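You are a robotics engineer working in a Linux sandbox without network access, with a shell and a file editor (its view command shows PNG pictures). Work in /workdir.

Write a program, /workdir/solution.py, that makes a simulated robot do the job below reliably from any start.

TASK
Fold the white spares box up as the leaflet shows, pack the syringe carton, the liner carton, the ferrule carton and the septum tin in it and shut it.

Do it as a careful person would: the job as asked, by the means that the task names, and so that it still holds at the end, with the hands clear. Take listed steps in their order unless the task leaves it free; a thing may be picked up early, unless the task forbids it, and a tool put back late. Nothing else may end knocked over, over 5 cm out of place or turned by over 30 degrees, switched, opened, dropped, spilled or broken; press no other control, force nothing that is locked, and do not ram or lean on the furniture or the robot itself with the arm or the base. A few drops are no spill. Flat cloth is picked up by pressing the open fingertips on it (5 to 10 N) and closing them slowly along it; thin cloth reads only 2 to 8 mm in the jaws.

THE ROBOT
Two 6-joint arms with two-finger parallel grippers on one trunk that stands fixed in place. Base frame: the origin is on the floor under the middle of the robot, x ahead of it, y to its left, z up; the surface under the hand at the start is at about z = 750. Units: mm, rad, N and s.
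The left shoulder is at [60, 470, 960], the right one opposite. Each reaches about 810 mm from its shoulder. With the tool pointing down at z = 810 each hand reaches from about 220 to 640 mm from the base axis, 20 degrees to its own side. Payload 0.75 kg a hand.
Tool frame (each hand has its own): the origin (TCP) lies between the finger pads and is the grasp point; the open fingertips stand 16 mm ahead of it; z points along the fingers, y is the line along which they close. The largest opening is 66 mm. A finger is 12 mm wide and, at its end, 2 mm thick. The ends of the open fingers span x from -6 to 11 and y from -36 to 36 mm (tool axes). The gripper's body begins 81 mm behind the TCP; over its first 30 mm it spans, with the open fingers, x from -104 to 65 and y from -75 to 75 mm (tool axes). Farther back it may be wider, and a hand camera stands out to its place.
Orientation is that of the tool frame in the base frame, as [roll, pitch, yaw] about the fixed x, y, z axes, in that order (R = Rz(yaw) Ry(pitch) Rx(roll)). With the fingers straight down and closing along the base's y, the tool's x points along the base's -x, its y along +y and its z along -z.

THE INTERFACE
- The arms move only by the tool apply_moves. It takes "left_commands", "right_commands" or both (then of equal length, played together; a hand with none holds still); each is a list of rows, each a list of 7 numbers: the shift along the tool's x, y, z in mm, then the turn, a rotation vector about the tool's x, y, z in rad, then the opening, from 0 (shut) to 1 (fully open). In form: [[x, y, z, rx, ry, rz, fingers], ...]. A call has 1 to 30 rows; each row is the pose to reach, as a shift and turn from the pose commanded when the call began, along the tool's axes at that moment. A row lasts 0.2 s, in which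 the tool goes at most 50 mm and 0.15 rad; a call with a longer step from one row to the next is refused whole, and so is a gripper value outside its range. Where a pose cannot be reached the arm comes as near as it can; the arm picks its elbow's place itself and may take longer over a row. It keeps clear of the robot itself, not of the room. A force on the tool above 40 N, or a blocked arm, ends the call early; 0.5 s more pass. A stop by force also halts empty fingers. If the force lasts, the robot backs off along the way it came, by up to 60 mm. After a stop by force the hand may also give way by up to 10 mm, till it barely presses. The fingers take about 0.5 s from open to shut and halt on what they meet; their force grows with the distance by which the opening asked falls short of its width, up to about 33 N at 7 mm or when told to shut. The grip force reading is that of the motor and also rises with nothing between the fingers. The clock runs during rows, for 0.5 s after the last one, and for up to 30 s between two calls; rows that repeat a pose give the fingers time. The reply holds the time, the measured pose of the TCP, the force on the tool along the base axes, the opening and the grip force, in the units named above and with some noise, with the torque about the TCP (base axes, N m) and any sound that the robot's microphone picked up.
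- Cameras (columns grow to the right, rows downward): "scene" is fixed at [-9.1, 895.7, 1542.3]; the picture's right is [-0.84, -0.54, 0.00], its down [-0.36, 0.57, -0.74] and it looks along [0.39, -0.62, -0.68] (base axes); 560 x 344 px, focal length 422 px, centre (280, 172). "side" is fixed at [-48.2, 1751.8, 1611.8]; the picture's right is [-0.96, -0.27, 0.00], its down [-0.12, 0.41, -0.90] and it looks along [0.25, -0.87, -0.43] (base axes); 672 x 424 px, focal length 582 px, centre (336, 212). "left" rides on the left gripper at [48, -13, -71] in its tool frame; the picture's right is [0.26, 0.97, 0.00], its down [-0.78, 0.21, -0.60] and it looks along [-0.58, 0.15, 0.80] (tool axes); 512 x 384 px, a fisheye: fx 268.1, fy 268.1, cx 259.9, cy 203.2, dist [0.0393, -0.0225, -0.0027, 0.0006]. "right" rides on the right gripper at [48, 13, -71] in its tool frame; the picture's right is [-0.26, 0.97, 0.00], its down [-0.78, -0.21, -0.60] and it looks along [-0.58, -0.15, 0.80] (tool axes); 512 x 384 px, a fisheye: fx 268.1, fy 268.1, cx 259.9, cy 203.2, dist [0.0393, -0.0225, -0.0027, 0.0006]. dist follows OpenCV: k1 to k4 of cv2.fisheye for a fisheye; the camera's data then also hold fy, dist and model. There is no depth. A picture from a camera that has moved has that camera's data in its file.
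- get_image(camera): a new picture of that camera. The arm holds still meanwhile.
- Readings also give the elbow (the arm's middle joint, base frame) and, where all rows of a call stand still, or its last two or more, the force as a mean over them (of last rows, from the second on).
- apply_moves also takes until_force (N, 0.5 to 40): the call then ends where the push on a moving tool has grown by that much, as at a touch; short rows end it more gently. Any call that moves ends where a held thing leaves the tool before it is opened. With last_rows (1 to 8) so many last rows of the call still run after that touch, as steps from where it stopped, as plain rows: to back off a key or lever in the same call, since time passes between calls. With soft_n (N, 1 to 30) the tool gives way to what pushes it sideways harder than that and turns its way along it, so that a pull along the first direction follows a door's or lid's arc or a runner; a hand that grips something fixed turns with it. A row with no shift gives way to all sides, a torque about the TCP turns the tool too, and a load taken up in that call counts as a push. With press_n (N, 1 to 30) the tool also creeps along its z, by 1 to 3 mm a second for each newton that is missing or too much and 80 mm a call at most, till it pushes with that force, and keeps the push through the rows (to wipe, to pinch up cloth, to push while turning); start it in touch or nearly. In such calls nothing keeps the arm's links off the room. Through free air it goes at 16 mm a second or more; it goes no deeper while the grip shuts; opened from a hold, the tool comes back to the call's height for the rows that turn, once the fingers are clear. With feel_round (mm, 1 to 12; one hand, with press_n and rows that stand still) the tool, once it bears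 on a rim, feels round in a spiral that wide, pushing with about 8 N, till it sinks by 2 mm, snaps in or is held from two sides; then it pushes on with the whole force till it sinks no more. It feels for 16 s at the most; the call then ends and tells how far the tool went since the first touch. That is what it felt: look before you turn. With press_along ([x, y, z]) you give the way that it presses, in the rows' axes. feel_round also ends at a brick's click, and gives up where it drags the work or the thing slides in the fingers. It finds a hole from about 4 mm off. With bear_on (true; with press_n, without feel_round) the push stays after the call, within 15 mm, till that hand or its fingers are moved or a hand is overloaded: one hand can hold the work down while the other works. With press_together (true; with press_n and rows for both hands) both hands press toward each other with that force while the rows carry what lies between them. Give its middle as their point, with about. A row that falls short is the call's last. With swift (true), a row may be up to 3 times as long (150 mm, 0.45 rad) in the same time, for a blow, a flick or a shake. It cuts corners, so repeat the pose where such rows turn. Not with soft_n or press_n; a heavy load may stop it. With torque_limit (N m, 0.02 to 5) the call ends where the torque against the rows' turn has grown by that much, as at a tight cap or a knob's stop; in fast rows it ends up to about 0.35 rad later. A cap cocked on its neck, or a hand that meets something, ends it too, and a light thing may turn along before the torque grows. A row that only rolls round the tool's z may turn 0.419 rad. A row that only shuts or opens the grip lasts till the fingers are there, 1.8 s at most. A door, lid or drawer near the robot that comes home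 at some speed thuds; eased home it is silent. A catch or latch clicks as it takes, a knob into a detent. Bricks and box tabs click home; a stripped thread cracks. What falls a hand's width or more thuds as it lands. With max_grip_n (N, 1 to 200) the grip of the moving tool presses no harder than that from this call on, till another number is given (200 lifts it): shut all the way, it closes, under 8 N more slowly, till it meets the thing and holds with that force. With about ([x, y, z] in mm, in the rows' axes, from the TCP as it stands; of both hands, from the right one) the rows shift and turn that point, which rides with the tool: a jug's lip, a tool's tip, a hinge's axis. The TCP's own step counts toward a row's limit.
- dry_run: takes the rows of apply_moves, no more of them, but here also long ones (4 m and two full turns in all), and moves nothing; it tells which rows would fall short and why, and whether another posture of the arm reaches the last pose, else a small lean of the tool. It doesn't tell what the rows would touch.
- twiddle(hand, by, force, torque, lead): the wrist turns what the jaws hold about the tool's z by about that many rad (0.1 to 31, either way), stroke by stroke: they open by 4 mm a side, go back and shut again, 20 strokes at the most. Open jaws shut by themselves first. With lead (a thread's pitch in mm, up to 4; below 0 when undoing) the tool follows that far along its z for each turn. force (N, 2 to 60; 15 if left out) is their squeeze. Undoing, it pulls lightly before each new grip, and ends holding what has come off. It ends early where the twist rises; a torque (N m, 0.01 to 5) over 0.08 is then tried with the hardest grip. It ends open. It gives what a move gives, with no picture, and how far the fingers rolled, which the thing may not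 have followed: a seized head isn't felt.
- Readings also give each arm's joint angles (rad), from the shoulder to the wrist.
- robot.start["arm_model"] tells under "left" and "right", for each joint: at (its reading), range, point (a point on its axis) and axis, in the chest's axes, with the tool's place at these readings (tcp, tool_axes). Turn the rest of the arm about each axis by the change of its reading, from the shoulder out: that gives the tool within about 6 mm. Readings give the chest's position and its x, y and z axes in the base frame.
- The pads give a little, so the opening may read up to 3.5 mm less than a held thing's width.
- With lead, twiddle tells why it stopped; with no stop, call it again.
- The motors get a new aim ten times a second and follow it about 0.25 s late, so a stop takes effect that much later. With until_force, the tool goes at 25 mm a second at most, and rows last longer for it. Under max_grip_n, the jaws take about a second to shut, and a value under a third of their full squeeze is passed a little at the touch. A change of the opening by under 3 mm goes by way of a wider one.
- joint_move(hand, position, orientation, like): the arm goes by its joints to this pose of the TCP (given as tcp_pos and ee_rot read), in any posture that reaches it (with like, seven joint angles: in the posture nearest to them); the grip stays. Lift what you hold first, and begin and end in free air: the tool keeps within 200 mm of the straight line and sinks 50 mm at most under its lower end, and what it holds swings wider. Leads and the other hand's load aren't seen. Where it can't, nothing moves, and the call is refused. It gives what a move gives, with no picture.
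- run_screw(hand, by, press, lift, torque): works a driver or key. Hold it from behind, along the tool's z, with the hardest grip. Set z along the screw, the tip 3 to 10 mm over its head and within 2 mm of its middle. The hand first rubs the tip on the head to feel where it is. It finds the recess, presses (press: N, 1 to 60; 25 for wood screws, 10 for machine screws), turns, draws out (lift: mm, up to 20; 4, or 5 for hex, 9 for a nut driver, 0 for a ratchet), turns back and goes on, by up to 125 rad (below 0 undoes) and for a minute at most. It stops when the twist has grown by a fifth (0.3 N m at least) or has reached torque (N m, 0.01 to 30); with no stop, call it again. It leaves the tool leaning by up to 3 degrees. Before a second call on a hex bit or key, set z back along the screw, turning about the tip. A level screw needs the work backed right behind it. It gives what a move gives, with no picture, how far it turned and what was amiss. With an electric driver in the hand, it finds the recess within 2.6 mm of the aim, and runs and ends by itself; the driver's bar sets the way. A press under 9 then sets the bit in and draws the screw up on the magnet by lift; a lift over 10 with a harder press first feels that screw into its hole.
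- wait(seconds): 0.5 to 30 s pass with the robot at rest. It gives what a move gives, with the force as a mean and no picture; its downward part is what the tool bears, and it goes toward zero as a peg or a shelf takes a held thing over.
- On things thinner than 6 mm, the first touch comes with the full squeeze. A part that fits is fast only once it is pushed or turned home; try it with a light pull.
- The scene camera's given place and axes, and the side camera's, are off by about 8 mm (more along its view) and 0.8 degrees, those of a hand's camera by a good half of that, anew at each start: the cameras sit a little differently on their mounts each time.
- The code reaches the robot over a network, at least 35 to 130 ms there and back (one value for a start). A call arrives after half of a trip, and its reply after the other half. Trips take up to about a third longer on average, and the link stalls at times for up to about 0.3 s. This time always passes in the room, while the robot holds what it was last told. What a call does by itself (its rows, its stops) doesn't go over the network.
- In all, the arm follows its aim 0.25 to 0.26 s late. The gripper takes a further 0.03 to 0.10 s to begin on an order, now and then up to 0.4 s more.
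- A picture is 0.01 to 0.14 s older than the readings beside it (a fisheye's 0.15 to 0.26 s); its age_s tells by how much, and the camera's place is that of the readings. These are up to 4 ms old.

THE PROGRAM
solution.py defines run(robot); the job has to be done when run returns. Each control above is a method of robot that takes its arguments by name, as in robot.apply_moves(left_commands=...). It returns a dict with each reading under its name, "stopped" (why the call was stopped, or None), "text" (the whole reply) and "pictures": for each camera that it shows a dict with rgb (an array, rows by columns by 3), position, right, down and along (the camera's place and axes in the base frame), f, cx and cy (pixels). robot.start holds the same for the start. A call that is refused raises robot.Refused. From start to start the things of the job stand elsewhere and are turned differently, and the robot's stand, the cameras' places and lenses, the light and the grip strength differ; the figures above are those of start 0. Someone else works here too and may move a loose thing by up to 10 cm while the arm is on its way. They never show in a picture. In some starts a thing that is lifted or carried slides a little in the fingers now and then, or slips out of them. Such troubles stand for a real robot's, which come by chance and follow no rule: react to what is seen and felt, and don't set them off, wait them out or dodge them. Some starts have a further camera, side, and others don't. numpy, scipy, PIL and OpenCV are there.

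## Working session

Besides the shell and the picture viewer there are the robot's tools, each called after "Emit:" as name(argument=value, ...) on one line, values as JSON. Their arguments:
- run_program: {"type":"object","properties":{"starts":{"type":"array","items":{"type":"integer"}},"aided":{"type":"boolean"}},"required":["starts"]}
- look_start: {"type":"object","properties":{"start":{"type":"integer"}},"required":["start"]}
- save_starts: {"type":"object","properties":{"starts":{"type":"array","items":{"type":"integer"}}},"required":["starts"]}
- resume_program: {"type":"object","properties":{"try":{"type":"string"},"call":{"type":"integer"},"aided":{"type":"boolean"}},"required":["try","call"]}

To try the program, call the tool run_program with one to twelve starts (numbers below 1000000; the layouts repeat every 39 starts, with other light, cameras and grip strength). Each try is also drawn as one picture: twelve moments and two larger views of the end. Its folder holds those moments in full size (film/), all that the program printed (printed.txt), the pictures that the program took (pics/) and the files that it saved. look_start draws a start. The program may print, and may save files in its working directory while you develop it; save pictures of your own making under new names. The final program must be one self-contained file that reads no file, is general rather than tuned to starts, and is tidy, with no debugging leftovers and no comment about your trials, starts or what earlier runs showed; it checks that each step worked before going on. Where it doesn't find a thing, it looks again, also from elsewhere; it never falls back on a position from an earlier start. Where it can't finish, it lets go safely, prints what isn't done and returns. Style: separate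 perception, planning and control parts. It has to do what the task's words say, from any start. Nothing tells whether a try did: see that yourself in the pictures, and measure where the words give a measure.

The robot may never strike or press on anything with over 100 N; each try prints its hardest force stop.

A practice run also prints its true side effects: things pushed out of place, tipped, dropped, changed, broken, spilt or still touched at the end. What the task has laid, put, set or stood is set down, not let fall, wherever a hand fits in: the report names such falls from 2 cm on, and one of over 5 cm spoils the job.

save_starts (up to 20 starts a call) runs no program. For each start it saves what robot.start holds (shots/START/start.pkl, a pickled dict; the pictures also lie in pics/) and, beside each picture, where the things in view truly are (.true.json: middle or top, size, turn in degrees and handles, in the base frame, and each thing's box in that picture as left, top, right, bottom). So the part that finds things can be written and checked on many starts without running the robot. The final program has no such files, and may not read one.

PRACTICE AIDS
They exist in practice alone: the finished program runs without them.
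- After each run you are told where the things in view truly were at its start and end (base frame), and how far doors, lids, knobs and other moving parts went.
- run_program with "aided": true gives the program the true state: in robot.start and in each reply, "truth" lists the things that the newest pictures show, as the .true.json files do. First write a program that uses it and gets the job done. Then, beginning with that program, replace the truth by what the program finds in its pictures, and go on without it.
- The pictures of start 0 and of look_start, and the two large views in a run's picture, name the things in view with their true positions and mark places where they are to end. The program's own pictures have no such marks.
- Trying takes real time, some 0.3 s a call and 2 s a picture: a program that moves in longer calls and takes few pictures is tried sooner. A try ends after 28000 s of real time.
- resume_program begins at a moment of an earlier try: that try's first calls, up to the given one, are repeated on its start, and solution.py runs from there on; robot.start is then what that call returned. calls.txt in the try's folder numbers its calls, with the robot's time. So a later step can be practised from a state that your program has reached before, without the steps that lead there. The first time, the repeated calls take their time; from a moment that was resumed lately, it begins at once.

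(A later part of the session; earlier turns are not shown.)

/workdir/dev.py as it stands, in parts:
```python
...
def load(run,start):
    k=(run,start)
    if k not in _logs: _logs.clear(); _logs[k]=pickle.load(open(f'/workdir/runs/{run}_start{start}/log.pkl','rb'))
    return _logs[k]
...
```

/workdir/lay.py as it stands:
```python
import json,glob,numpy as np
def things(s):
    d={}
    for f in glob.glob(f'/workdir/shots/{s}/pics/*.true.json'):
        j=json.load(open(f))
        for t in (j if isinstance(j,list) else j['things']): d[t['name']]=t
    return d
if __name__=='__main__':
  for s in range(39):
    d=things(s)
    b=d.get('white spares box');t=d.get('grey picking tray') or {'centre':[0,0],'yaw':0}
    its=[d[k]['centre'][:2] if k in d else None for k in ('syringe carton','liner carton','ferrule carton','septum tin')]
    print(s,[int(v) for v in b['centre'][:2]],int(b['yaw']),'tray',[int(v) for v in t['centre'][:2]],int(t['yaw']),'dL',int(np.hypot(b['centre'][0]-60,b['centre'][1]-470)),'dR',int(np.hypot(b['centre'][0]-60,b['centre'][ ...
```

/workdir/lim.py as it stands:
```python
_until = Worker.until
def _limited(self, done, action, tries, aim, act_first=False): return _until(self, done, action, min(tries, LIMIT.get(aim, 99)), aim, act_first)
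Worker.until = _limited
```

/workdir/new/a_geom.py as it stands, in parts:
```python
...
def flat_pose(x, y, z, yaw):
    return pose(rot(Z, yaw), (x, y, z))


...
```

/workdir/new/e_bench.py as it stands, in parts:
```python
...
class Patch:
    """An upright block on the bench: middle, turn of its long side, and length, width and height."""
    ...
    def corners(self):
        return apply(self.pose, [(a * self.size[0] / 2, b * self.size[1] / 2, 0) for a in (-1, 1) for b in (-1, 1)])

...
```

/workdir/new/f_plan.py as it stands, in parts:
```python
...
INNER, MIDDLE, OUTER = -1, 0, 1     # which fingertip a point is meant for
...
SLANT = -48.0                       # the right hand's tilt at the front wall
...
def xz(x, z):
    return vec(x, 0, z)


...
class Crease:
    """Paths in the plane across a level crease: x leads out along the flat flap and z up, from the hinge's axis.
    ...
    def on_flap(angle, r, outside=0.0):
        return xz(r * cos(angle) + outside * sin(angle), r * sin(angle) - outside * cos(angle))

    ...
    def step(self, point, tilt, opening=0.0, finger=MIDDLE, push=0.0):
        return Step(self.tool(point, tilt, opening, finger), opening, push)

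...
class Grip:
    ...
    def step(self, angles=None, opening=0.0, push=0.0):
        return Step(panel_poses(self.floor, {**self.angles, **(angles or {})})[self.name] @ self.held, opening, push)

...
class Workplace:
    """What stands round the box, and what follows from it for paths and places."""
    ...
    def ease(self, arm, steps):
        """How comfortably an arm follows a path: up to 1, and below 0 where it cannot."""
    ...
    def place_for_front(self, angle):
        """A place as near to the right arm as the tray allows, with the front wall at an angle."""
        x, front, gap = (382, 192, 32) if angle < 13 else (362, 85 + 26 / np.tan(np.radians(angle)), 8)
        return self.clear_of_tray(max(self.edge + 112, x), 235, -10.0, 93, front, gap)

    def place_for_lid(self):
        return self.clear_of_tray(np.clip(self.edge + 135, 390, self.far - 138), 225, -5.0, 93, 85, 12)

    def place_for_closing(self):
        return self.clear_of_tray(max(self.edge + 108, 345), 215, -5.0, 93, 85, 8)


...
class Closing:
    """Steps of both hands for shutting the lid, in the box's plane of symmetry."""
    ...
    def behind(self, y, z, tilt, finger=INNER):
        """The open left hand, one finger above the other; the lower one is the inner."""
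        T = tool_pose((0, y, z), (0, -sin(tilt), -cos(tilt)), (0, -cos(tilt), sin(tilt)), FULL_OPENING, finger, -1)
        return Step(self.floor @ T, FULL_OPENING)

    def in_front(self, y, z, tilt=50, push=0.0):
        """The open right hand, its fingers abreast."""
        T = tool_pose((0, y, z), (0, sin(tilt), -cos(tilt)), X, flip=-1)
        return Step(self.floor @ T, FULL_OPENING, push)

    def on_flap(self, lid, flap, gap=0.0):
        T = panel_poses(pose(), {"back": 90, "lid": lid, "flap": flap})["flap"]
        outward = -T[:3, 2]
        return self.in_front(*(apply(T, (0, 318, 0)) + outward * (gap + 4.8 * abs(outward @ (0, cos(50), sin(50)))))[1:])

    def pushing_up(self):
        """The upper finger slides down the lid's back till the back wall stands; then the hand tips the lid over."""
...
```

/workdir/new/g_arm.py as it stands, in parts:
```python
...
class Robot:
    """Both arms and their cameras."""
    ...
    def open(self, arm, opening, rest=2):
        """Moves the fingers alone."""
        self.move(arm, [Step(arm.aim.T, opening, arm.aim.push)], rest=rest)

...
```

```bash
cd /workdir; cat > fr.py <<'EOF'
from dev import *
from lay import things
rows=[]
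for S in range(39):
    TH=things(S); b=TH['white spares box']; t=TH.get('grey picking tray')
    if not t: print(S,'no tray',b['centre']); continue
    st=pickle.load(open(f'shots/{S}/start.pkl','rb'))
    class Rb: start=st
    R=Robot(Rb); W=Workplace(); W.edge=180 if b['centre'][0]<388 else 231 if b['centre'][0]<440 else 281
    W.tray=Patch(t['centre'],t['yaw']+90,(260,190,12)); c=W.tray.corners()
    fl=lambda p:flat_pose(p[0],p[1],750,p[2]); I=lambda p:tuple(int(round(float(v))) for v in p)
    p0=W.place_for_front(0); cr=Crease(fl(p0),'front',-1,along=-15)
    e0=W.ease(R.right,[cr.step(xz(119,0),SLANT,56,OUTER),cr.step(xz(102,0),SLANT,56,OUTER),cr.step(xz(90,3),SLANT,56,OUTER),cr.step(Crease.on_flap(30,97),SLANT,56,OUTER)])
    p1=W.place_for_front(30); cr=Crease(fl(p1),'front',-1,along=-55)
    e1=W.ease(R.right,[cr.step(xz(-32,87),SLANT,64,INNER),cr.step(xz(-41,60),SLANT,66,INNER),cr.step(xz(-27,50),SLANT,1)])
    p2=W.place_for_lid(); e2=W.ease(R.right,[Crease(fl(p2),'front',-1,along=-55).step(xz(-15,53),SLANT,.5)])
    p3=W.place_for_closing(); C=Closing(fl(p3),dict(back=35,lid=14)); e3=W.ease(R.right,[C.in_front(-62,56),C.in_front(-62,82),C.in_front(-86,42,45)]); e4=W.ease(R.left,C.pushing_up()+[C.behind(83,35,17)])
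    rows.append((c[:,1].max(),S,W.edge,I(t['centre'][:2]),round(W.tray.yaw%180),I(p0),round(e0,2),I(p1),round(e1,2),I(p2),round(e2,2),I(p3),round(e3,2),round(e4,2)))
for r in sorted(rows,key=lambda r:-r[0]): print(round(r[0]),*r[1:])
EOF
python3 fr.py
```

```text
12 no tray [348.0, 249.0, 751.0]
18 no tray [346.0, 263.0, 751.0]
32 no tray [481.0, 277.0, 751.0]
166 19 231 (470, 14) 73 (382, 401, -10) -2.0 (362, 317, -10) -2.0 (390, 267, -5) 0.47 (345, 267, -5) 0.45 1.0
119 16 180 (347, 1) 169 (382, 321, -10) 0.74 (362, 239, -10) 0.93 (390, 225, -5) 1.0 (345, 215, -5) 1.0 1.0
112 6 180 (385, -44) 140 (382, 335, -10) 0.55 (362, 251, -10) 0.76 (390, 225, -5) 1.0 (345, 215, -5) 1.0 1.0
103 36 281 (481, -57) 132 (393, 341, -10) 0.36 (393, 257, -10) 0.41 (416, 225, -5) 0.91 (389, 215, -5) 0.86 1.0
81 31 281 (452, -79) 49 (393, 319, -10) 0.69 (393, 235, -10) 0.78 (416, 225, -5) 0.91 (389, 215, -5) 0.86 1.0
68 7 180 (417, -46) 9 (382, 293, -10) 0.97 (362, 235, -10) 0.98 (390, 225, -5) 1.0 (345, 215, -5) 1.0 1.0
60 4 231 (397, -100) 59 (382, 289, -10) 0.97 (362, 235, -10) 0.98 (390, 225, -5) 1.0 (345, 215, -5) 1.0 1.0
55 17 281 (494, -103) 64 (393, 297, -10) 0.96 (393, 235, -10) 0.78 (416, 225, -5) 0.91 (389, 215, -5) 0.86 1.0
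47 5 231 (474, -102) 76 (382, 281, -10) 0.98 (362, 235, -10) 0.98 (390, 225, -5) 1.0 (345, 215, -5) 1.0 1.0
40 27 231 (462, -119) 63 (382, 279, -10) 0.98 (362, 235, -10) 0.98 (390, 225, -5) 1.0 (345, 215, -5) 1.0 1.0
37 11 281 (431, -109) 151 (393, 261, -10) 1.0 (393, 235, -10) 0.79 (416, 225, -5) 0.91 (389, 215, -5) 0.86 1.0
29 15 231 (451, -132) 52 (382, 267, -10) 0.99 (362, 235, -10) 0.98 (390, 225, -5) 1.0 (345, 215, -5) 1.0 1.0
24 26 231 (388, -114) 95 (382, 259, -10) 1.0 (362, 235, -10) 0.98 (390, 225, -5) 1.0 (345, 215, -5) 1.0 1.0
22 20 180 (392, -124) 79 (382, 239, -10) 1.0 (362, 235, -10) 0.98 (390, 225, -5) 1.0 (345, 215, -5) 1.0 1.0
15 0 231 (392, -135) 147 (382, 235, -10) 1.0 (362, 235, -10) 0.98 (390, 225, -5) 1.0 (345, 215, -5) 1.0 1.0
11 2 281 (447, -97) 6 (393, 237, -10) 1.0 (393, 235, -10) 0.78 (416, 225, -5) 0.91 (389, 215, -5) 0.86 1.0
10 33 231 (395, -126) 86 (382, 239, -10) 1.0 (362, 235, -10) 0.98 (390, 225, -5) 1.0 (345, 215, -5) 1.0 1.0
7 22 180 (406, -138) 100 (382, 239, -10) 1.0 (362, 235, -10) 0.98 (390, 225, -5) 1.0 (345, 215, -5) 1.0 1.0
6 28 180 (394, -152) 138 (382, 235, -10) 1.0 (362, 235, -10) 0.98 (390, 225, -5) 1.0 (345, 215, -5) 1.0 1.0
-1 23 281 (461, -139) 85 (393, 235, -10) 1.0 (393, 235, -10) 0.79 (416, 225, -5) 0.91 (389, 215, -5) 0.86 1.0
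-12 8 231 (463, -109) 1 (382, 235, -10) 1.0 (362, 235, -10) 0.98 (390, 225, -5) 1.0 (345, 215, -5) 1.0 1.0
-13 1 281 (453, -156) 81 (393, 235, -10) 1.0 (393, 235, -10) 0.78 (416, 225, -5) 0.91 (389, 215, -5) 0.86 1.0
-13 10 231 (418, -131) 169 (382, 235, -10) 1.0 (362, 235, -10) 0.98 (390, 225, -5) 1.0 (345, 215, -5) 1.0 1.0
-15 25 180 (342, -160) 80 (382, 235, -10) 1.0 (362, 235, -10) 0.98 (390, 225, -5) 1.0 (345, 215, -5) 1.0 1.0
-16 3 231 (343, -122) 5 (382, 235, -10) 1.0 (362, 235, -10) 0.98 (390, 225, -5) 1.0 (345, 215, -5) 1.0 1.0
-23 37 281 (521, -125) 177 (393, 235, -10) 1.0 (393, 235, -10) 0.78 (416, 225, -5) 0.91 (389, 215, -5) 0.86 1.0
-24 35 281 (468, -181) 67 (393, 235, -10) 1.0 (393, 235, -10) 0.78 (416, 225, -5) 0.91 (389, 215, -5) 0.86 1.0
-28 38 180 (410, -182) 109 (382, 235, -10) 1.0 (362, 235, -10) 0.98 (390, 225, -5) 1.0 (345, 215, -5) 1.0 1.0
-34 30 180 (385, -136) 177 (382, 235, -10) 1.0 (362, 235, -10) 0.98 (390, 225, -5) 1.0 (345, 215, -5) 1.0 1.0
-56 13 281 (411, -211) 110 (393, 235, -10) 1.0 (393, 235, -10) 0.78 (416, 225, -5) 0.91 (389, 215, -5) 0.86 1.0
-80 29 281 (494, -218) 157 (393, 235, -10) 1.0 (393, 235, -10) 0.79 (416, 225, -5) 0.91 (389, 215, -5) 0.86 1.0
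-87 21 281 (462, -191) 4 (393, 235, -10) 1.0 (393, 235, -10) 0.78 (416, 225, -5) 0.91 (389, 215, -5) 0.86 1.0
-95 14 180 (373, -255) 61 (382, 235, -10) 1.0 (362, 235, -10) 0.98 (390, 225, -5) 1.0 (345, 215, -5) 1.0 1.0
-107 9 231 (419, -231) 166 (382, 235, -10) 1.0 (362, 235, -10) 0.98 (390, 225, -5) 1.0 (345, 215, -5) 1.0 1.0
-121 24 180 (422, -269) 103 (382, 235, -10) 1.0 (362, 235, -10) 0.98 (390, 225, -5) 1.0 (345, 215, -5) 1.0 1.0
-128 34 180 (366, -273) 100 (382, 235, -10) 1.0 (362, 235, -10) 0.98 (390, 225, -5) 1.0 (345, 215, -5) 1.0 1.0
```

```bash
cd /workdir; ./mk "LIMIT={'shut the lid':2,'lock the front wall':6}" lim.py; cp -r new new_bak2; df -h /workdir | tail -1; du -sh runs
```

```text
ok
/dev/vda        252G  4.0G   78G   5% /
2.3G	runs
```

Emit:
run_program(starts=[234,236,240,246,250,252,255,258,266,268,270,271], aided=true)

```text
start 234: the program ran to its end; ended at 587 s after 370 calls; force stops 0; side effects: none; picture: runs/089_start234/film.png
truly, at the start (base frame, mm): white spares box middle [412.0, 257.0, 751.0], turned 0.0 degrees; syringe carton middle [466.0, -183.0, 764.0], turned -121.0 degrees; white spares box inside top [412.0, 259.0, 753.0], turned 0.0 degrees; liner carton middle [404.0, -131.0, 763.0], turned -126.0 degrees; ferrule carton middle [351.0, -59.0, 763.0], turned -119.0 degrees; septum tin middle [304.0, -132.0, 764.0], turned -123.0 degrees; grey picking tray middle [392.0, -135.0, 756.0], turned -123.0 degrees; white spares box left front ear middle [295.0, 149.0, 751.0], turned to -0.0 degrees (shut 90.0, open 0.0); white spares box front wall middle [413.0, 149.0, 751.0], turned to -0.0 degrees (shut 90.0, open 0.0); white spares box wall top middle [413.0, 119.0, 751.0], turned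 to -0.0 degrees (shut 90.0, open 0.0); white spares box left side middle [294.0, 257.0, 751.0], turned to 0.0 degrees (shut 90.0, open 0.0); white spares box inner wall middle [413.0, 90.0, 751.0], turned to -0.0 degrees (shut 90.0, open 0.0); headspace cap middle [605.0, -64.0, 821.0], turned -90.0 degrees; headspace cap middle [613.0, -12.0, 821.0], turned -90.0 degrees; headspace cap middle [605.0, 40.0, 821.0], turned -90.0 degrees; white spares box right front ear middle [531.0, 150.0, 751.0], turned to -0.0 degrees (shut 90.0, open 0.0)
truly, at the end (base frame, mm): white spares box middle [481.0, 316.0, 752.0], turned 7.0 degrees; syringe carton middle [466.0, -183.0, 764.0], turned -121.0 degrees; white spares box inside top [480.0, 317.0, 753.0], turned 7.0 degrees; liner carton middle [404.0, -131.0, 763.0], turned -126.0 degrees; ferrule carton middle [351.0, -59.0, 763.0], turned -119.0 degrees; septum tin middle [304.0, -132.0, 764.0], turned -123.0 degrees; white spares box back wall middle [468.0, 423.0, 752.0], turned to -0.1 degrees (shut 90.0, open 0.0); white spares box left back ear middle [353.0, 409.0, 762.0], turned to -0.2 degrees (shut 90.0, open 0.0); white spares box left side middle [366.0, 302.0, 762.0], turned to 24.3 degrees (shut 90.0, open 0.0); white spares box right back ear middle [564.0, 433.0, 778.0], turned to -1.7 degrees (shut 90.0, open 0.0); white spares box right side middle [575.0, 326.0, 778.0], turned to 82.1 degrees (shut 90.0, open 0.0); white spares box lid middle [456.0, 526.0, 751.0], turned to 0.1 degrees (shut 90.0, open 0.0); white spares box front wall middle [493.0, 208.0, 752.0], turned to 0.1 degrees (shut 90.0, open 0.0); white spares box left lid wing middle [349.0, 517.0, 752.0], turned to 1.1 degrees (shut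 90.0, open 0.0); white spares box left front ear middle [378.0, 196.0, 762.0], turned to 0.0 degrees (shut 90.0, open 0.0); white spares box right front ear middle [587.0, 220.0, 778.0], turned to 0.1 degrees (shut 90.0, open 0.0)
truly, parts that move: white spares box left front ear turns from 90 (shut) to 0 (open) degrees: -0 at the start, -0 to 0.5 on the way, 0 at the end; white spares box front wall turns from 90 (shut) to 0 (open) degrees: -0 at the start, -0.1 to 0.6 on the way, 0.1 at the end; white spares box wall top turns from 90 (shut) to 0 (open) degrees: -0 at the start, -0.1 to 0.1 on the way, 0.1 at the end; white spares box left side turns from 90 (shut) to 0 (open) degrees: 0 at the start, 0 to 48.9 on the way, 24.3 at the end; white spares box inner wall turns from 90 (shut) to 0 (open) degrees: -0 at the start, -0 to 0.1 on the way, 0.1 at the end; white spares box right front ear turns from 90 (shut) to 0 (open) degrees: -0 at the start, -14.6 to 0.2 on the way, 0.1 at the end; white spares box back wall turns from 90 (shut) to 0 (open) degrees: -0 at the start, -0.4 to 0.2 on the way, -0.1 at the end; white spares box left back ear turns from 90 (shut) to 0 (open) degrees: 0 at the start, -0.2 to 0.2 on the way, -0.2 at the end

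start 236: the program ran to its end; ended at 1531 s after 705 calls; force stops 2, the hardest at 40 N; side effects: none; picture: runs/089_start236/film.png
truly, at the start (base frame, mm): white spares box middle [460.0, 214.0, 751.0], turned -14.0 degrees; syringe carton middle [535.0, -89.0, 764.0], turned -82.0 degrees; white spares box inside top [460.0, 216.0, 753.0], turned -14.0 degrees; liner carton middle [454.0, -86.0, 763.0], turned -87.0 degrees; ferrule carton middle [368.0, -63.0, 763.0], turned -80.0 degrees; septum tin middle [376.0, -149.0, 764.0], turned -84.0 degrees; grey picking tray middle [447.0, -97.0, 756.0], turned -84.0 degrees; white spares box left side middle [345.0, 242.0, 751.0], turned to 0.0 degrees (shut 90.0, open 0.0); white spares box left front ear middle [320.0, 138.0, 751.0], turned to -0.0 degrees (shut 90.0, open 0.0); white spares box front wall middle [435.0, 109.0, 751.0], turned to -0.0 degrees (shut 90.0, open 0.0); white spares box wall top middle [428.0, 80.0, 751.0], turned to -0.0 degrees (shut 90.0, open 0.0); white spares box inner wall middle [421.0, 52.0, 751.0], turned to -0.0 degrees (shut 90.0, open 0.0); white spares box left back ear middle [370.0, 347.0, 751.0], turned to 0.0 degrees (shut 90.0, open 0.0); white spares box back wall middle [485.0, 320.0, 751.0], turned to -0.0 degrees (shut 90.0, open 0.0); white spares box right side middle [575.0, 187.0, 751.0], turned to 0.0 degrees (shut 90.0, open 0.0); white spares box right front ear middle [550.0, 82.0, 751.0], turned to -0.0 degrees (shut 90.0, open 0.0)
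truly, at the end (base frame, mm): white spares box middle [387.0, 147.0, 751.0], turned -11.0 degrees; syringe carton middle [380.0, 112.0, 763.0], turned 169.0 degrees; white spares box inside top [387.0, 149.0, 753.0], turned -11.0 degrees; liner carton middle [351.0, 162.0, 762.0], turned 177.0 degrees; ferrule carton middle [395.0, 198.0, 762.0], turned 170.0 degrees; septum tin middle [435.0, 152.0, 763.0], turned 46.0 degrees; white spares box wall top middle [372.0, 70.0, 805.0], turned to 77.6 degrees (shut 90.0, open 0.0); white spares box lid flap middle [422.0, 328.0, 941.0], turned to 54.7 degrees (shut 90.0, open 0.0); white spares box inner wall middle [373.0, 74.0, 780.0], turned to 101.5 degrees (shut 90.0, open 0.0); white spares box front wall middle [372.0, 67.0, 778.0], turned to 89.6 degrees (shut 90.0, open 0.0); white spares box left front ear middle [311.0, 82.0, 778.0], turned to 89.6 degrees (shut 90.0, open 0.0); white spares box right front ear middle [433.0, 58.0, 777.0], turned to 89.6 degrees (shut 90.0, open 0.0); white spares box left side middle [297.0, 164.0, 778.0], turned to 90.1 degrees (shut 90.0, open 0.0); white spares box lid middle [417.0, 301.0, 855.0], turned to 18.6 degrees (shut 90.0, open 0.0); white spares box right lid wing middle [501.0, 269.0, 867.0], turned to 85.4 degrees (shut 90.0, open 0.0); white spares box right side middle [476.0, 130.0, 778.0], turned to 91.2 degrees (shut 90.0, open 0.0)
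truly, parts that move: white spares box left side turns from 90 (shut) to 0 (open) degrees: 0 at the start, 0 to 143.9 on the way, 90.1 at the end; white spares box left front ear turns from 90 (shut) to 0 (open) degrees: -0 at the start, -16.7 to 159.1 on the way, 89.6 at the end; white spares box front wall turns from 90 (shut) to 0 (open) degrees: -0 at the start, -0.1 to 104.2 on the way, 89.6 at the end; white spares box wall top turns from 90 (shut) to 0 (open) degrees: -0 at the start, -0.2 to 80.6 on the way, 77.6 at the end; white spares box inner wall turns from 90 (shut) to 0 (open) degrees: -0 at the start, -0.1 to 127.4 on the way, 101.5 at the end; white spares box left back ear turns from 90 (shut) to 0 (open) degrees: 0 at the start, -16.9 to 159.9 on the way, 91.8 at the end; white spares box back wall turns from 90 (shut) to 0 (open) degrees: -0 at the start, -3.5 to 91.1 on the way, 61.6 at the end; white spares box right side turns from 90 (shut) to 0 (open) degrees: 0 at the start, 0 to 143.3 on the way, 91.2 at the end

start 240: the program ran to its end; ended at 87 s after 45 calls; force stops 0; side effects: none; picture: runs/089_start240/film.png
truly, at the start (base frame, mm): white spares box middle [367.0, 315.0, 751.0], turned 31.0 degrees; syringe carton middle [318.0, 12.0, 764.0], turned 52.0 degrees; white spares box inside top [367.0, 316.0, 753.0], turned 31.0 degrees; liner carton middle [373.0, -47.0, 763.0], turned 47.0 degrees; ferrule carton middle [417.0, -125.0, 763.0], turned 54.0 degrees; septum tin middle [473.0, -58.0, 764.0], turned 50.0 degrees; grey picking tray middle [385.0, -44.0, 756.0], turned 50.0 degrees; headspace cap middle [605.0, -14.0, 821.0], turned -90.0 degrees; white spares box left front ear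 middle [323.0, 161.0, 751.0], turned to -0.0 degrees (shut 90.0, open 0.0); headspace cap middle [613.0, 38.0, 821.0], turned -90.0 degrees; white spares box front wall middle [424.0, 222.0, 751.0], turned to -0.0 degrees (shut 90.0, open 0.0); headspace vial middle [605.0, -14.0, 787.0], turned -90.0 degrees; headspace cap middle [605.0, 90.0, 821.0], turned -90.0 degrees; white spares box wall top middle [439.0, 197.0, 751.0], turned to -0.0 degrees (shut 90.0, open 0.0); white spares box inner wall middle [455.0, 172.0, 751.0], turned to -0.0 degrees (shut 90.0, open 0.0); white spares box left side middle [267.0, 253.0, 751.0], turned to 0.0 degrees (shut 90.0, open 0.0)
truly, at the end (base frame, mm): white spares box middle [359.0, 326.0, 751.0], turned 31.0 degrees; syringe carton middle [318.0, 12.0, 764.0], turned 52.0 degrees; white spares box inside top [359.0, 328.0, 753.0], turned 31.0 degrees; liner carton middle [373.0, -47.0, 763.0], turned 47.0 degrees; ferrule carton middle [417.0, -125.0, 763.0], turned 54.0 degrees; septum tin middle [473.0, -58.0, 764.0], turned 50.0 degrees; white spares box front wall middle [415.0, 233.0, 752.0], turned to 0.1 degrees (shut 90.0, open 0.0); white spares box right side middle [461.0, 386.0, 752.0], turned to 0.2 degrees (shut 90.0, open 0.0); white spares box back wall middle [304.0, 419.0, 751.0], turned to 0.0 degrees (shut 90.0, open 0.0); white spares box left side middle [258.0, 266.0, 752.0], turned to 0.2 degrees (shut 90.0, open 0.0); white spares box wall top middle [430.0, 207.0, 752.0], turned to 0.0 degrees (shut 90.0, open 0.0); white spares box right front ear middle [516.0, 294.0, 752.0], turned to -0.0 degrees (shut 90.0, open 0.0); white spares box right back ear middle [406.0, 479.0, 752.0],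 turned to 0.2 degrees (shut 90.0, open 0.0); white spares box left front ear middle [313.0, 173.0, 752.0], turned to 0.2 degrees (shut 90.0, open 0.0); white spares box inner wall middle [445.0, 182.0, 752.0], turned to -0.0 degrees (shut 90.0, open 0.0); white spares box left back ear middle [203.0, 358.0, 752.0], turned to 0.2 degrees (shut 90.0, open 0.0)
truly, parts that move: white spares box left front ear turns from 90 (shut) to 0 (open) degrees: -0 at the start, -0 to 0.2 on the way, 0.2 at the end; white spares box front wall turns from 90 (shut) to 0 (open) degrees: -0 at the start, -0 to 0.2 on the way, 0.1 at the end; white spares box wall top turns from 90 (shut) to 0 (open) degrees: -0 at the start, -0 to -0 on the way, 0 at the end; white spares box inner wall turns from 90 (shut) to 0 (open) degrees: -0 at the start, -0 to -0 on the way, -0 at the end; white spares box left side turns from 90 (shut) to 0 (open) degrees: 0 at the start, 0 to 0.2 on the way, 0.2 at the end; white spares box right side turns from 90 (shut) to 0 (open) degrees: -0 at the start, -0 to 0.2 on the way, 0.2 at the end; white spares box back wall turns from 90 (shut) to 0 (open) degrees: -0 at the start, -0 to 0.1 on the way, 0 at the end; white spares box right front ear turns from 90 (shut) to 0 (open) degrees: -0 at the start, -0 to -0 on the way, -0 at the end

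start 246: the program ran to its end; ended at 852 s after 424 calls; force stops 3, the hardest at 40 N; side effects: none; picture: runs/089_start246/film.png
truly, at the start (base frame, mm): white spares box middle [348.0, 249.0, 751.0], turned 2.0 degrees; syringe carton middle [449.0, -217.0, 764.0], turned -114.0 degrees; white spares box inside top [348.0, 251.0, 753.0], turned 2.0 degrees; liner carton middle [382.0, -173.0, 763.0], turned -119.0 degrees; ferrule carton middle [319.0, -108.0, 763.0], turned -112.0 degrees; septum tin middle [282.0, -187.0, 764.0], turned -116.0 degrees; white spares box right side middle [466.0, 254.0, 751.0], turned to 0.0 degrees (shut 90.0, open 0.0); white spares box right front ear middle [470.0, 146.0, 751.0], turned to -0.0 degrees (shut 90.0, open 0.0); white spares box front wall middle [353.0, 141.0, 751.0], turned to -0.0 degrees (shut 90.0, open 0.0); grey picking tray middle [370.0, -179.0, 756.0], turned -116.0 degrees; white spares box right back ear middle [462.0, 361.0, 751.0], turned to 0.0 degrees (shut 90.0, open 0.0); white spares box back wall middle [344.0, 357.0, 751.0], turned to -0.0 degrees (shut 90.0, open 0.0); white spares box wall top middle [354.0, 111.0, 751.0], turned to -0.0 degrees (shut 90.0, open 0.0); white spares box inner wall middle [355.0, 82.0, 751.0], turned to -0.0 degrees (shut 90.0, open 0.0); vial cap middle [604.0, 150.0, 782.0], turned -90.0 degrees; white spares box left side middle [230.0, 245.0, 751.0], turned to 0.0 degrees (shut 90.0, open 0.0)
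truly, at the end (base frame, mm): white spares box middle [394.0, 244.0, 752.0], turned -8.0 degrees; syringe carton middle [449.0, -217.0, 764.0], turned -114.0 degrees; white spares box inside top [394.0, 246.0, 753.0], turned -8.0 degrees; liner carton middle [382.0, -173.0, 763.0], turned -119.0 degrees; ferrule carton middle [319.0, -108.0, 763.0], turned -112.0 degrees; septum tin middle [282.0, -187.0, 764.0], turned -116.0 degrees; white spares box inner wall middle [371.0, 79.0, 757.0], turned to 13.1 degrees (shut 90.0, open 0.0); white spares box wall top middle [375.0, 107.0, 752.0], turned to -0.7 degrees (shut 90.0, open 0.0); white spares box right back ear middle [474.0, 319.0, 782.0], turned to 75.6 degrees (shut 90.0, open 0.0); white spares box left back ear middle [341.0, 336.0, 781.0], turned to 79.3 degrees (shut 90.0, open 0.0); white spares box front wall middle [379.0, 137.0, 752.0], turned to -0.1 degrees (shut 90.0, open 0.0); white spares box left front ear middle [316.0, 166.0, 781.0], turned to 69.7 degrees (shut 90.0, open 0.0); white spares box back wall middle [410.0, 351.0, 751.0], turned to 0.1 degrees (shut 90.0, open 0.0); white spares box right front ear middle [449.0, 154.0, 783.0], turned to 82.9 degrees (shut 90.0, open 0.0); white spares box right side middle [489.0, 230.0, 778.0], turned to 80.4 degrees (shut 90.0, open 0.0); white spares box lid middle [424.0, 453.0, 751.0], turned to -0.0 degrees (shut 90.0, open 0.0)
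truly, parts that move: white spares box right side turns from 90 (shut) to 0 (open) degrees: 0 at the start, 0 to 143.6 on the way, 80.4 at the end; white spares box right front ear turns from 90 (shut) to 0 (open) degrees: -0 at the start, -16 to 157.3 on the way, 82.9 at the end; white spares box front wall turns from 90 (shut) to 0 (open) degrees: -0 at the start, -0.2 to 2.4 on the way, -0.1 at the end; white spares box right back ear turns from 90 (shut) to 0 (open) degrees: 0 at the start, -16.2 to 152.6 on the way, 75.6 at the end; white spares box back wall turns from 90 (shut) to 0 (open) degrees: -0 at the start, -3.6 to 0.3 on the way, 0.1 at the end; white spares box wall top turns from 90 (shut) to 0 (open) degrees: -0 at the start, -4.5 to 12.1 on the way, -0.7 at the end; white spares box inner wall turns from 90 (shut) to 0 (open) degrees: -0 at the start, -0 to 18.8 on the way, 13.1 at the end; white spares box left side turns from 90 (shut) to 0 (open) degrees: 0 at the start, 0 to 144 on the way, 84.1 at the end

start 250: the program ran to its end; ended at 937 s after 484 calls; force stops 0; side effects: none; picture: runs/089_start250/film.png
truly, at the start (base frame, mm): white spares box middle [375.0, 392.0, 751.0], turned 15.0 degrees; syringe carton middle [433.0, -16.0, 764.0], turned -99.0 degrees; white spares box inside top [374.0, 394.0, 753.0], turned 15.0 degrees; liner carton middle [357.0, 9.0, 763.0], turned -104.0 degrees; ferrule carton middle [280.0, 56.0, 763.0], turned -97.0 degrees; septum tin middle [264.0, -29.0, 764.0], turned -101.0 degrees; grey picking tray middle [347.0, 1.0, 756.0], turned -101.0 degrees; white spares box back wall middle [347.0, 497.0, 751.0], turned to -0.0 degrees (shut 90.0, open 0.0);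 white spares box right side middle [489.0, 422.0, 751.0], turned to 0.0 degrees (shut 90.0, open 0.0); white spares box right back ear middle [462.0, 526.0, 751.0], turned to 0.0 degrees (shut 90.0, open 0.0); white spares box front wall middle [402.0, 288.0, 751.0], turned to -0.0 degrees (shut 90.0, open 0.0); white spares box left side middle [260.0, 363.0, 751.0], turned to 0.0 degrees (shut 90.0, open 0.0); white spares box left back ear middle [233.0, 467.0, 751.0], turned to 0.0 degrees (shut 90.0, open 0.0); white spares box right front ear middle [516.0, 318.0, 751.0], turned to -0.0 degrees (shut 90.0, open 0.0); white spares box wall top middle [410.0, 259.0, 751.0], turned to -0.0 degrees (shut 90.0, open 0.0); white spares box lid middle [322.0, 597.0, 751.0], turned to 0.0 degrees (shut 90.0, open 0.0)
truly, at the end (base frame, mm): white spares box middle [384.0, 338.0, 751.0], turned -11.0 degrees; syringe carton middle [433.0, -18.0, 764.0], turned -99.0 degrees; white spares box inside top [385.0, 340.0, 753.0], turned -11.0 degrees; liner carton middle [357.0, 6.0, 763.0], turned -104.0 degrees; ferrule carton middle [280.0, 53.0, 763.0], turned -97.0 degrees; septum tin middle [264.0, -32.0, 764.0], turned -101.0 degrees; white spares box inner wall middle [360.0, 211.0, 787.0], turned to 92.1 degrees (shut 90.0, open 0.0); white spares box wall top middle [359.0, 204.0, 762.0], turned to 11.4 degrees (shut 90.0, open 0.0); white spares box right back ear middle [470.0, 406.0, 785.0], turned to 82.1 degrees (shut 90.0, open 0.0); grey picking tray middle [347.0, -2.0, 756.0], turned -101.0 degrees; white spares box front wall middle [364.0, 232.0, 756.0], turned to 9.7 degrees (shut 90.0, open 0.0); white spares box left back ear middle [335.0,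 432.0, 781.0], turned to 81.4 degrees (shut 90.0, open 0.0); white spares box left front ear middle [305.0, 271.0, 781.0], turned to 83.6 degrees (shut 90.0, open 0.0); white spares box back wall middle [405.0, 445.0, 751.0], turned to -0.0 degrees (shut 90.0, open 0.0); white spares box right front ear middle [439.0, 244.0, 785.0], turned to 82.3 degrees (shut 90.0, open 0.0); white spares box right side middle [482.0, 320.0, 777.0], turned to 73.4 degrees (shut 90.0, open 0.0)
truly, parts that move: white spares box back wall turns from 90 (shut) to 0 (open) degrees: -0 at the start, -2.2 to 0.6 on the way, -0 at the end; white spares box right side turns from 90 (shut) to 0 (open) degrees: 0 at the start, 0 to 140.7 on the way, 73.4 at the end; white spares box right back ear turns from 90 (shut) to 0 (open) degrees: 0 at the start, -9.6 to 156.2 on the way, 82.1 at the end; white spares box front wall turns from 90 (shut) to 0 (open) degrees: -0 at the start, -0.1 to 53.7 on the way, 9.7 at the end; white spares box left side turns from 90 (shut) to 0 (open) degrees: 0 at the start, 0 to 142.6 on the way, 83.3 at the end; white spares box left back ear turns from 90 (shut) to 0 (open) degrees: 0 at the start, -13.6 to 158.4 on the way, 81.4 at the end; white spares box right front ear turns from 90 (shut) to 0 (open) degrees: -0 at the start, -9.4 to 158.4 on the way, 82.3 at the end; white spares box wall top turns from 90 (shut) to 0 (open) degrees: -0 at the start, -0 to 25.6 on the way, 11.4 at the end

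start 252: the program ran to its end; ended at 954 s after 471 calls; force stops 5, the hardest at 40 N; side effects: none; picture: runs/089_start252/film.png
truly, at the start (base frame, mm): white spares box middle [346.0, 263.0, 751.0], turned 9.0 degrees; syringe carton middle [328.0, -70.0, 764.0], turned 52.0 degrees; white spares box inside top [345.0, 264.0, 753.0], turned 9.0 degrees; liner carton middle [382.0, -130.0, 763.0], turned 47.0 degrees; ferrule carton middle [426.0, -208.0, 763.0], turned 54.0 degrees; septum tin middle [482.0, -142.0, 764.0], turned 50.0 degrees; white spares box front wall middle [362.0, 156.0, 751.0], turned to -0.0 degrees (shut 90.0, open 0.0); white spares box wall top middle [367.0, 126.0, 751.0], turned to -0.0 degrees (shut 90.0, open 0.0); white spares box left side middle [229.0, 245.0, 751.0], turned to 0.0 degrees (shut 90.0, open 0.0); white spares box right side middle [463.0, 280.0, 751.0], turned to 0.0 degrees (shut 90.0, open 0.0); white spares box inner wall middle [371.0, 97.0, 751.0], turned to -0.0 degrees (shut 90.0, open 0.0); grey picking tray middle [395.0, -127.0, 756.0], turned 50.0 degrees; white spares box back wall middle [329.0, 370.0, 751.0], turned to -0.0 degrees (shut 90.0, open 0.0); white spares box left front ear middle [245.0, 139.0, 751.0], turned to -0.0 degrees (shut 90.0, open 0.0); white spares box right front ear middle [479.0, 174.0, 751.0], turned to -0.0 degrees (shut 90.0, open 0.0); white spares box left back ear middle [213.0, 351.0, 751.0], turned to 0.0 degrees (shut 90.0, open 0.0)
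truly, at the end (base frame, mm): white spares box middle [375.0, 272.0, 751.0], turned -13.0 degrees; syringe carton middle [328.0, -70.0, 764.0], turned 52.0 degrees; white spares box inside top [375.0, 273.0, 753.0], turned -13.0 degrees; liner carton middle [382.0, -130.0, 763.0], turned 47.0 degrees; ferrule carton middle [426.0, -208.0, 763.0], turned 54.0 degrees; septum tin middle [482.0, -142.0, 764.0], turned 50.0 degrees; white spares box inner wall middle [348.0, 158.0, 823.0], turned to 52.3 degrees (shut 90.0, open 0.0); white spares box wall top middle [348.0, 157.0, 795.0], turned to -6.3 degrees (shut 90.0, open 0.0); white spares box right back ear middle [460.0, 337.0, 783.0], turned to 81.1 degrees (shut 90.0, open 0.0); white spares box front wall middle [352.0, 176.0, 772.0], turned to 50.8 degrees (shut 90.0, open 0.0); white spares box left back ear middle [327.0, 367.0, 783.0], turned to 81.5 degrees (shut 90.0, open 0.0); white spares box back wall middle [399.0, 377.0, 751.0], turned to 0.0 degrees (shut 90.0, open 0.0); white spares box left front ear middle [291.0, 212.0, 783.0], turned to 92.1 degrees (shut 90.0, open 0.0); white spares box right front ear middle [423.0, 181.0, 783.0], turned to 91.8 degrees (shut 90.0, open 0.0); white spares box right side middle [469.0, 249.0, 778.0], turned to 78.8 degrees (shut 90.0, open 0.0); white spares box lid middle [423.0, 477.0, 751.0], turned to -0.0 degrees (shut 90.0, open 0.0)
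truly, parts that move: white spares box front wall turns from 90 (shut) to 0 (open) degrees: -0 at the start, -0 to 93.1 on the way, 50.8 at the end; white spares box wall top turns from 90 (shut) to 0 (open) degrees: -0 at the start, -22.7 to 11.5 on the way, -6.3 at the end; white spares box left side turns from 90 (shut) to 0 (open) degrees: 0 at the start, 0 to 142.4 on the way, 78.7 at the end; white spares box right side turns from 90 (shut) to 0 (open) degrees: 0 at the start, 0 to 143.5 on the way, 78.8 at the end; white spares box inner wall turns from 90 (shut) to 0 (open) degrees: -0 at the start, -0 to 95.2 on the way, 52.3 at the end; white spares box back wall turns from 90 (shut) to 0 (open) degrees: -0 at the start, -0.8 to 1.9 on the way, 0 at the end; white spares box left front ear turns from 90 (shut) to 0 (open) degrees: -0 at the start, -13 to 160.6 on the way, 92.1 at the end; white spares box right front ear turns from 90 (shut) to 0 (open) degrees: -0 at the start, -15.4 to 159.7 on the way, 91.8 at the end

start 255: the program ran to its end; ended at 353 s after 186 calls; force stops 0; side effects: none; picture: runs/089_start255/film.png
truly, at the start (base frame, mm): white spares box middle [472.0, 215.0, 751.0], turned 1.0 degrees; syringe carton middle [549.0, -186.0, 764.0], turned -84.0 degrees; white spares box inside top [472.0, 216.0, 753.0], turned 1.0 degrees; liner carton middle [469.0, -181.0, 763.0], turned -89.0 degrees; ferrule carton middle [383.0, -154.0, 763.0], turned -82.0 degrees; septum tin middle [388.0, -241.0, 764.0], turned -86.0 degrees; white spares box left front ear middle [356.0, 104.0, 751.0], turned to -0.0 degrees (shut 90.0, open 0.0); white spares box left side middle [354.0, 212.0, 751.0], turned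 to 0.0 degrees (shut 90.0, open 0.0); grey picking tray middle [461.0, -192.0, 756.0], turned -86.0 degrees; white spares box front wall middle [474.0, 106.0, 751.0], turned to -0.0 degrees (shut 90.0, open 0.0); white spares box wall top middle [475.0, 77.0, 751.0], turned to -0.0 degrees (shut 90.0, open 0.0); white spares box inner wall middle [476.0, 47.0, 751.0], turned to -0.0 degrees (shut 90.0, open 0.0); white spares box left back ear middle [351.0, 319.0, 751.0], turned to 0.0 degrees (shut 90.0, open 0.0); white spares box back wall middle [469.0, 323.0, 751.0], turned to -0.0 degrees (shut 90.0, open 0.0); white spares box right front ear middle [592.0, 110.0, 751.0], turned to -0.0 degrees (shut 90.0, open 0.0); white spares box right side middle [590.0, 218.0, 751.0], turned to 0.0 degrees (shut 90.0, open 0.0)
truly, at the end (base frame, mm): white spares box middle [440.0, 329.0, 752.0], turned 0.0 degrees; syringe carton middle [549.0, -186.0, 764.0], turned -84.0 degrees; white spares box inside top [440.0, 330.0, 753.0], turned 0.0 degrees; liner carton middle [469.0, -181.0, 763.0], turned -89.0 degrees; ferrule carton middle [383.0, -154.0, 763.0], turned -82.0 degrees; septum tin middle [388.0, -241.0, 764.0], turned -86.0 degrees; white spares box back wall middle [440.0, 437.0, 751.0], turned to -0.0 degrees (shut 90.0, open 0.0); white spares box left back ear middle [324.0, 437.0, 761.0], turned to 0.2 degrees (shut 90.0, open 0.0); white spares box left side middle [323.0, 329.0, 761.0], turned to 21.0 degrees (shut 90.0, open 0.0); white spares box right back ear middle [537.0, 436.0, 778.0], turned to 1.3 degrees (shut 90.0, open 0.0); white spares box right side middle [537.0, 328.0, 778.0], turned to 77.2 degrees (shut 90.0, open 0.0);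 white spares box lid middle [441.0, 540.0, 751.0], turned to 0.0 degrees (shut 90.0, open 0.0); white spares box front wall middle [439.0, 220.0, 752.0], turned to 0.0 degrees (shut 90.0, open 0.0); white spares box left lid wing middle [333.0, 544.0, 752.0], turned to 0.9 degrees (shut 90.0, open 0.0); white spares box left front ear middle [323.0, 222.0, 761.0], turned to 0.5 degrees (shut 90.0, open 0.0); white spares box right front ear middle [537.0, 221.0, 777.0], turned to -1.0 degrees (shut 90.0, open 0.0)
truly, parts that move: white spares box left front ear turns from 90 (shut) to 0 (open) degrees: -0 at the start, -0 to 0.6 on the way, 0.5 at the end; white spares box left side turns from 90 (shut) to 0 (open) degrees: 0 at the start, 0 to 45.5 on the way, 21 at the end; white spares box front wall turns from 90 (shut) to 0 (open) degrees: -0 at the start, -0 to 0.7 on the way, 0 at the end; white spares box wall top turns from 90 (shut) to 0 (open) degrees: -0 at the start, -0.2 to -0 on the way, -0 at the end; white spares box inner wall turns from 90 (shut) to 0 (open) degrees: -0 at the start, -0.1 to -0 on the way, -0 at the end; white spares box left back ear turns from 90 (shut) to 0 (open) degrees: 0 at the start, 0 to 0.3 on the way, 0.2 at the end; white spares box back wall turns from 90 (shut) to 0 (open) degrees: -0 at the start, -0.2 to 0.5 on the way, -0 at the end; white spares box right front ear turns from 90 (shut) to 0 (open) degrees: -0 at the start, -12.9 to 0.3 on the way, -1 at the end

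start 258: the program ran to its end; ended at 80 s after 44 calls; force stops 0; side effects: none; picture: runs/089_start258/film.png
truly, at the start (base frame, mm): white spares box middle [341.0, 173.0, 751.0], turned 29.0 degrees; syringe carton middle [403.0, -183.0, 764.0], turned 15.0 degrees; white spares box inside top [340.0, 175.0, 753.0], turned 29.0 degrees; liner carton middle [410.0, -264.0, 763.0], turned 10.0 degrees; ferrule carton middle [397.0, -353.0, 763.0], turned 17.0 degrees; septum tin middle [482.0, -334.0, 764.0], turned 13.0 degrees; white spares box front wall middle [393.0, 78.0, 751.0], turned to -0.0 degrees (shut 90.0, open 0.0); white spares box wall top middle [407.0, 52.0, 751.0], turned to -0.0 degrees (shut 90.0, open 0.0); white spares box left front ear middle [289.0, 22.0, 751.0], turned to -0.0 degrees (shut 90.0, open 0.0); white spares box inner wall middle [422.0, 27.0, 751.0], turned to -0.0 degrees (shut 90.0, open 0.0); white spares box left side middle [237.0, 116.0, 751.0], turned to 0.0 degrees (shut 90.0, open 0.0); white spares box right front ear middle [496.0, 136.0, 751.0], turned to -0.0 degrees (shut 90.0, open 0.0); white spares box right side middle [444.0, 230.0, 751.0], turned to -0.0 degrees (shut 90.0, open 0.0); white spares box back wall middle [288.0, 268.0, 751.0], turned to -0.0 degrees (shut 90.0, open 0.0); white spares box left back ear middle [185.0, 211.0, 751.0], turned to 0.0 degrees (shut 90.0, open 0.0); grey picking tray middle [422.0, -269.0, 756.0], turned 13.0 degrees
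truly, at the end (base frame, mm): white spares box middle [357.0, 292.0, 751.0], turned 23.0 degrees; syringe carton middle [403.0, -183.0, 764.0], turned 15.0 degrees; white spares box inside top [356.0, 293.0, 753.0], turned 23.0 degrees; liner carton middle [410.0, -264.0, 763.0], turned 10.0 degrees; ferrule carton middle [397.0, -353.0, 763.0], turned 17.0 degrees; septum tin middle [482.0, -334.0, 764.0], turned 13.0 degrees; white spares box right side middle [465.0, 338.0, 752.0], turned to 0.4 degrees (shut 90.0, open 0.0); white spares box front wall middle [399.0, 192.0, 752.0], turned to 0.1 degrees (shut 90.0, open 0.0); white spares box back wall middle [314.0, 391.0, 752.0], turned to 0.0 degrees (shut 90.0, open 0.0); white spares box left side middle [248.0, 245.0, 752.0], turned to 0.4 degrees (shut 90.0, open 0.0); white spares box wall top middle [411.0, 165.0, 752.0], turned to -0.2 degrees (shut 90.0, open 0.0); white spares box right front ear middle [508.0, 239.0, 752.0], turned to 0.8 degrees (shut 90.0, open 0.0); white spares box right back ear middle [423.0, 437.0, 752.0], turned to 0.3 degrees (shut 90.0, open 0.0); white spares box left front ear middle [291.0, 146.0, 752.0], turned to 0.4 degrees (shut 90.0, open 0.0); white spares box left back ear middle [206.0, 344.0, 752.0], turned to 0.3 degrees (shut 90.0, open 0.0); white spares box inner wall middle [423.0, 138.0, 752.0], turned to -0.0 degrees (shut 90.0, open 0.0)
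truly, parts that move: white spares box front wall turns from 90 (shut) to 0 (open) degrees: -0 at the start, -0 to 0.1 on the way, 0.1 at the end; white spares box wall top turns from 90 (shut) to 0 (open) degrees: -0 at the start, -0.2 to -0 on the way, -0.2 at the end; white spares box left front ear turns from 90 (shut) to 0 (open) degrees: -0 at the start, -0 to 0.4 on the way, 0.4 at the end; white spares box inner wall turns from 90 (shut) to 0 (open) degrees: -0 at the start, -0 to -0 on the way, -0 at the end; white spares box left side turns from 90 (shut) to 0 (open) degrees: 0 at the start, 0 to 0.4 on the way, 0.4 at the end; white spares box right front ear turns from 90 (shut) to 0 (open) degrees: -0 at the start, -0 to 0.9 on the way, 0.8 at the end; white spares box right side turns from 90 (shut) to 0 (open) degrees: -0 at the start, -0 to 0.4 on the way, 0.4 at the end; white spares box back wall turns from 90 (shut) to 0 (open) degrees: -0 at the start, -0 to 0.1 on the way, 0 at the end

start 266: the program ran to its end; ended at 939 s after 474 calls; force stops 3, the hardest at 40 N; side effects: none; picture: runs/089_start266/film.png
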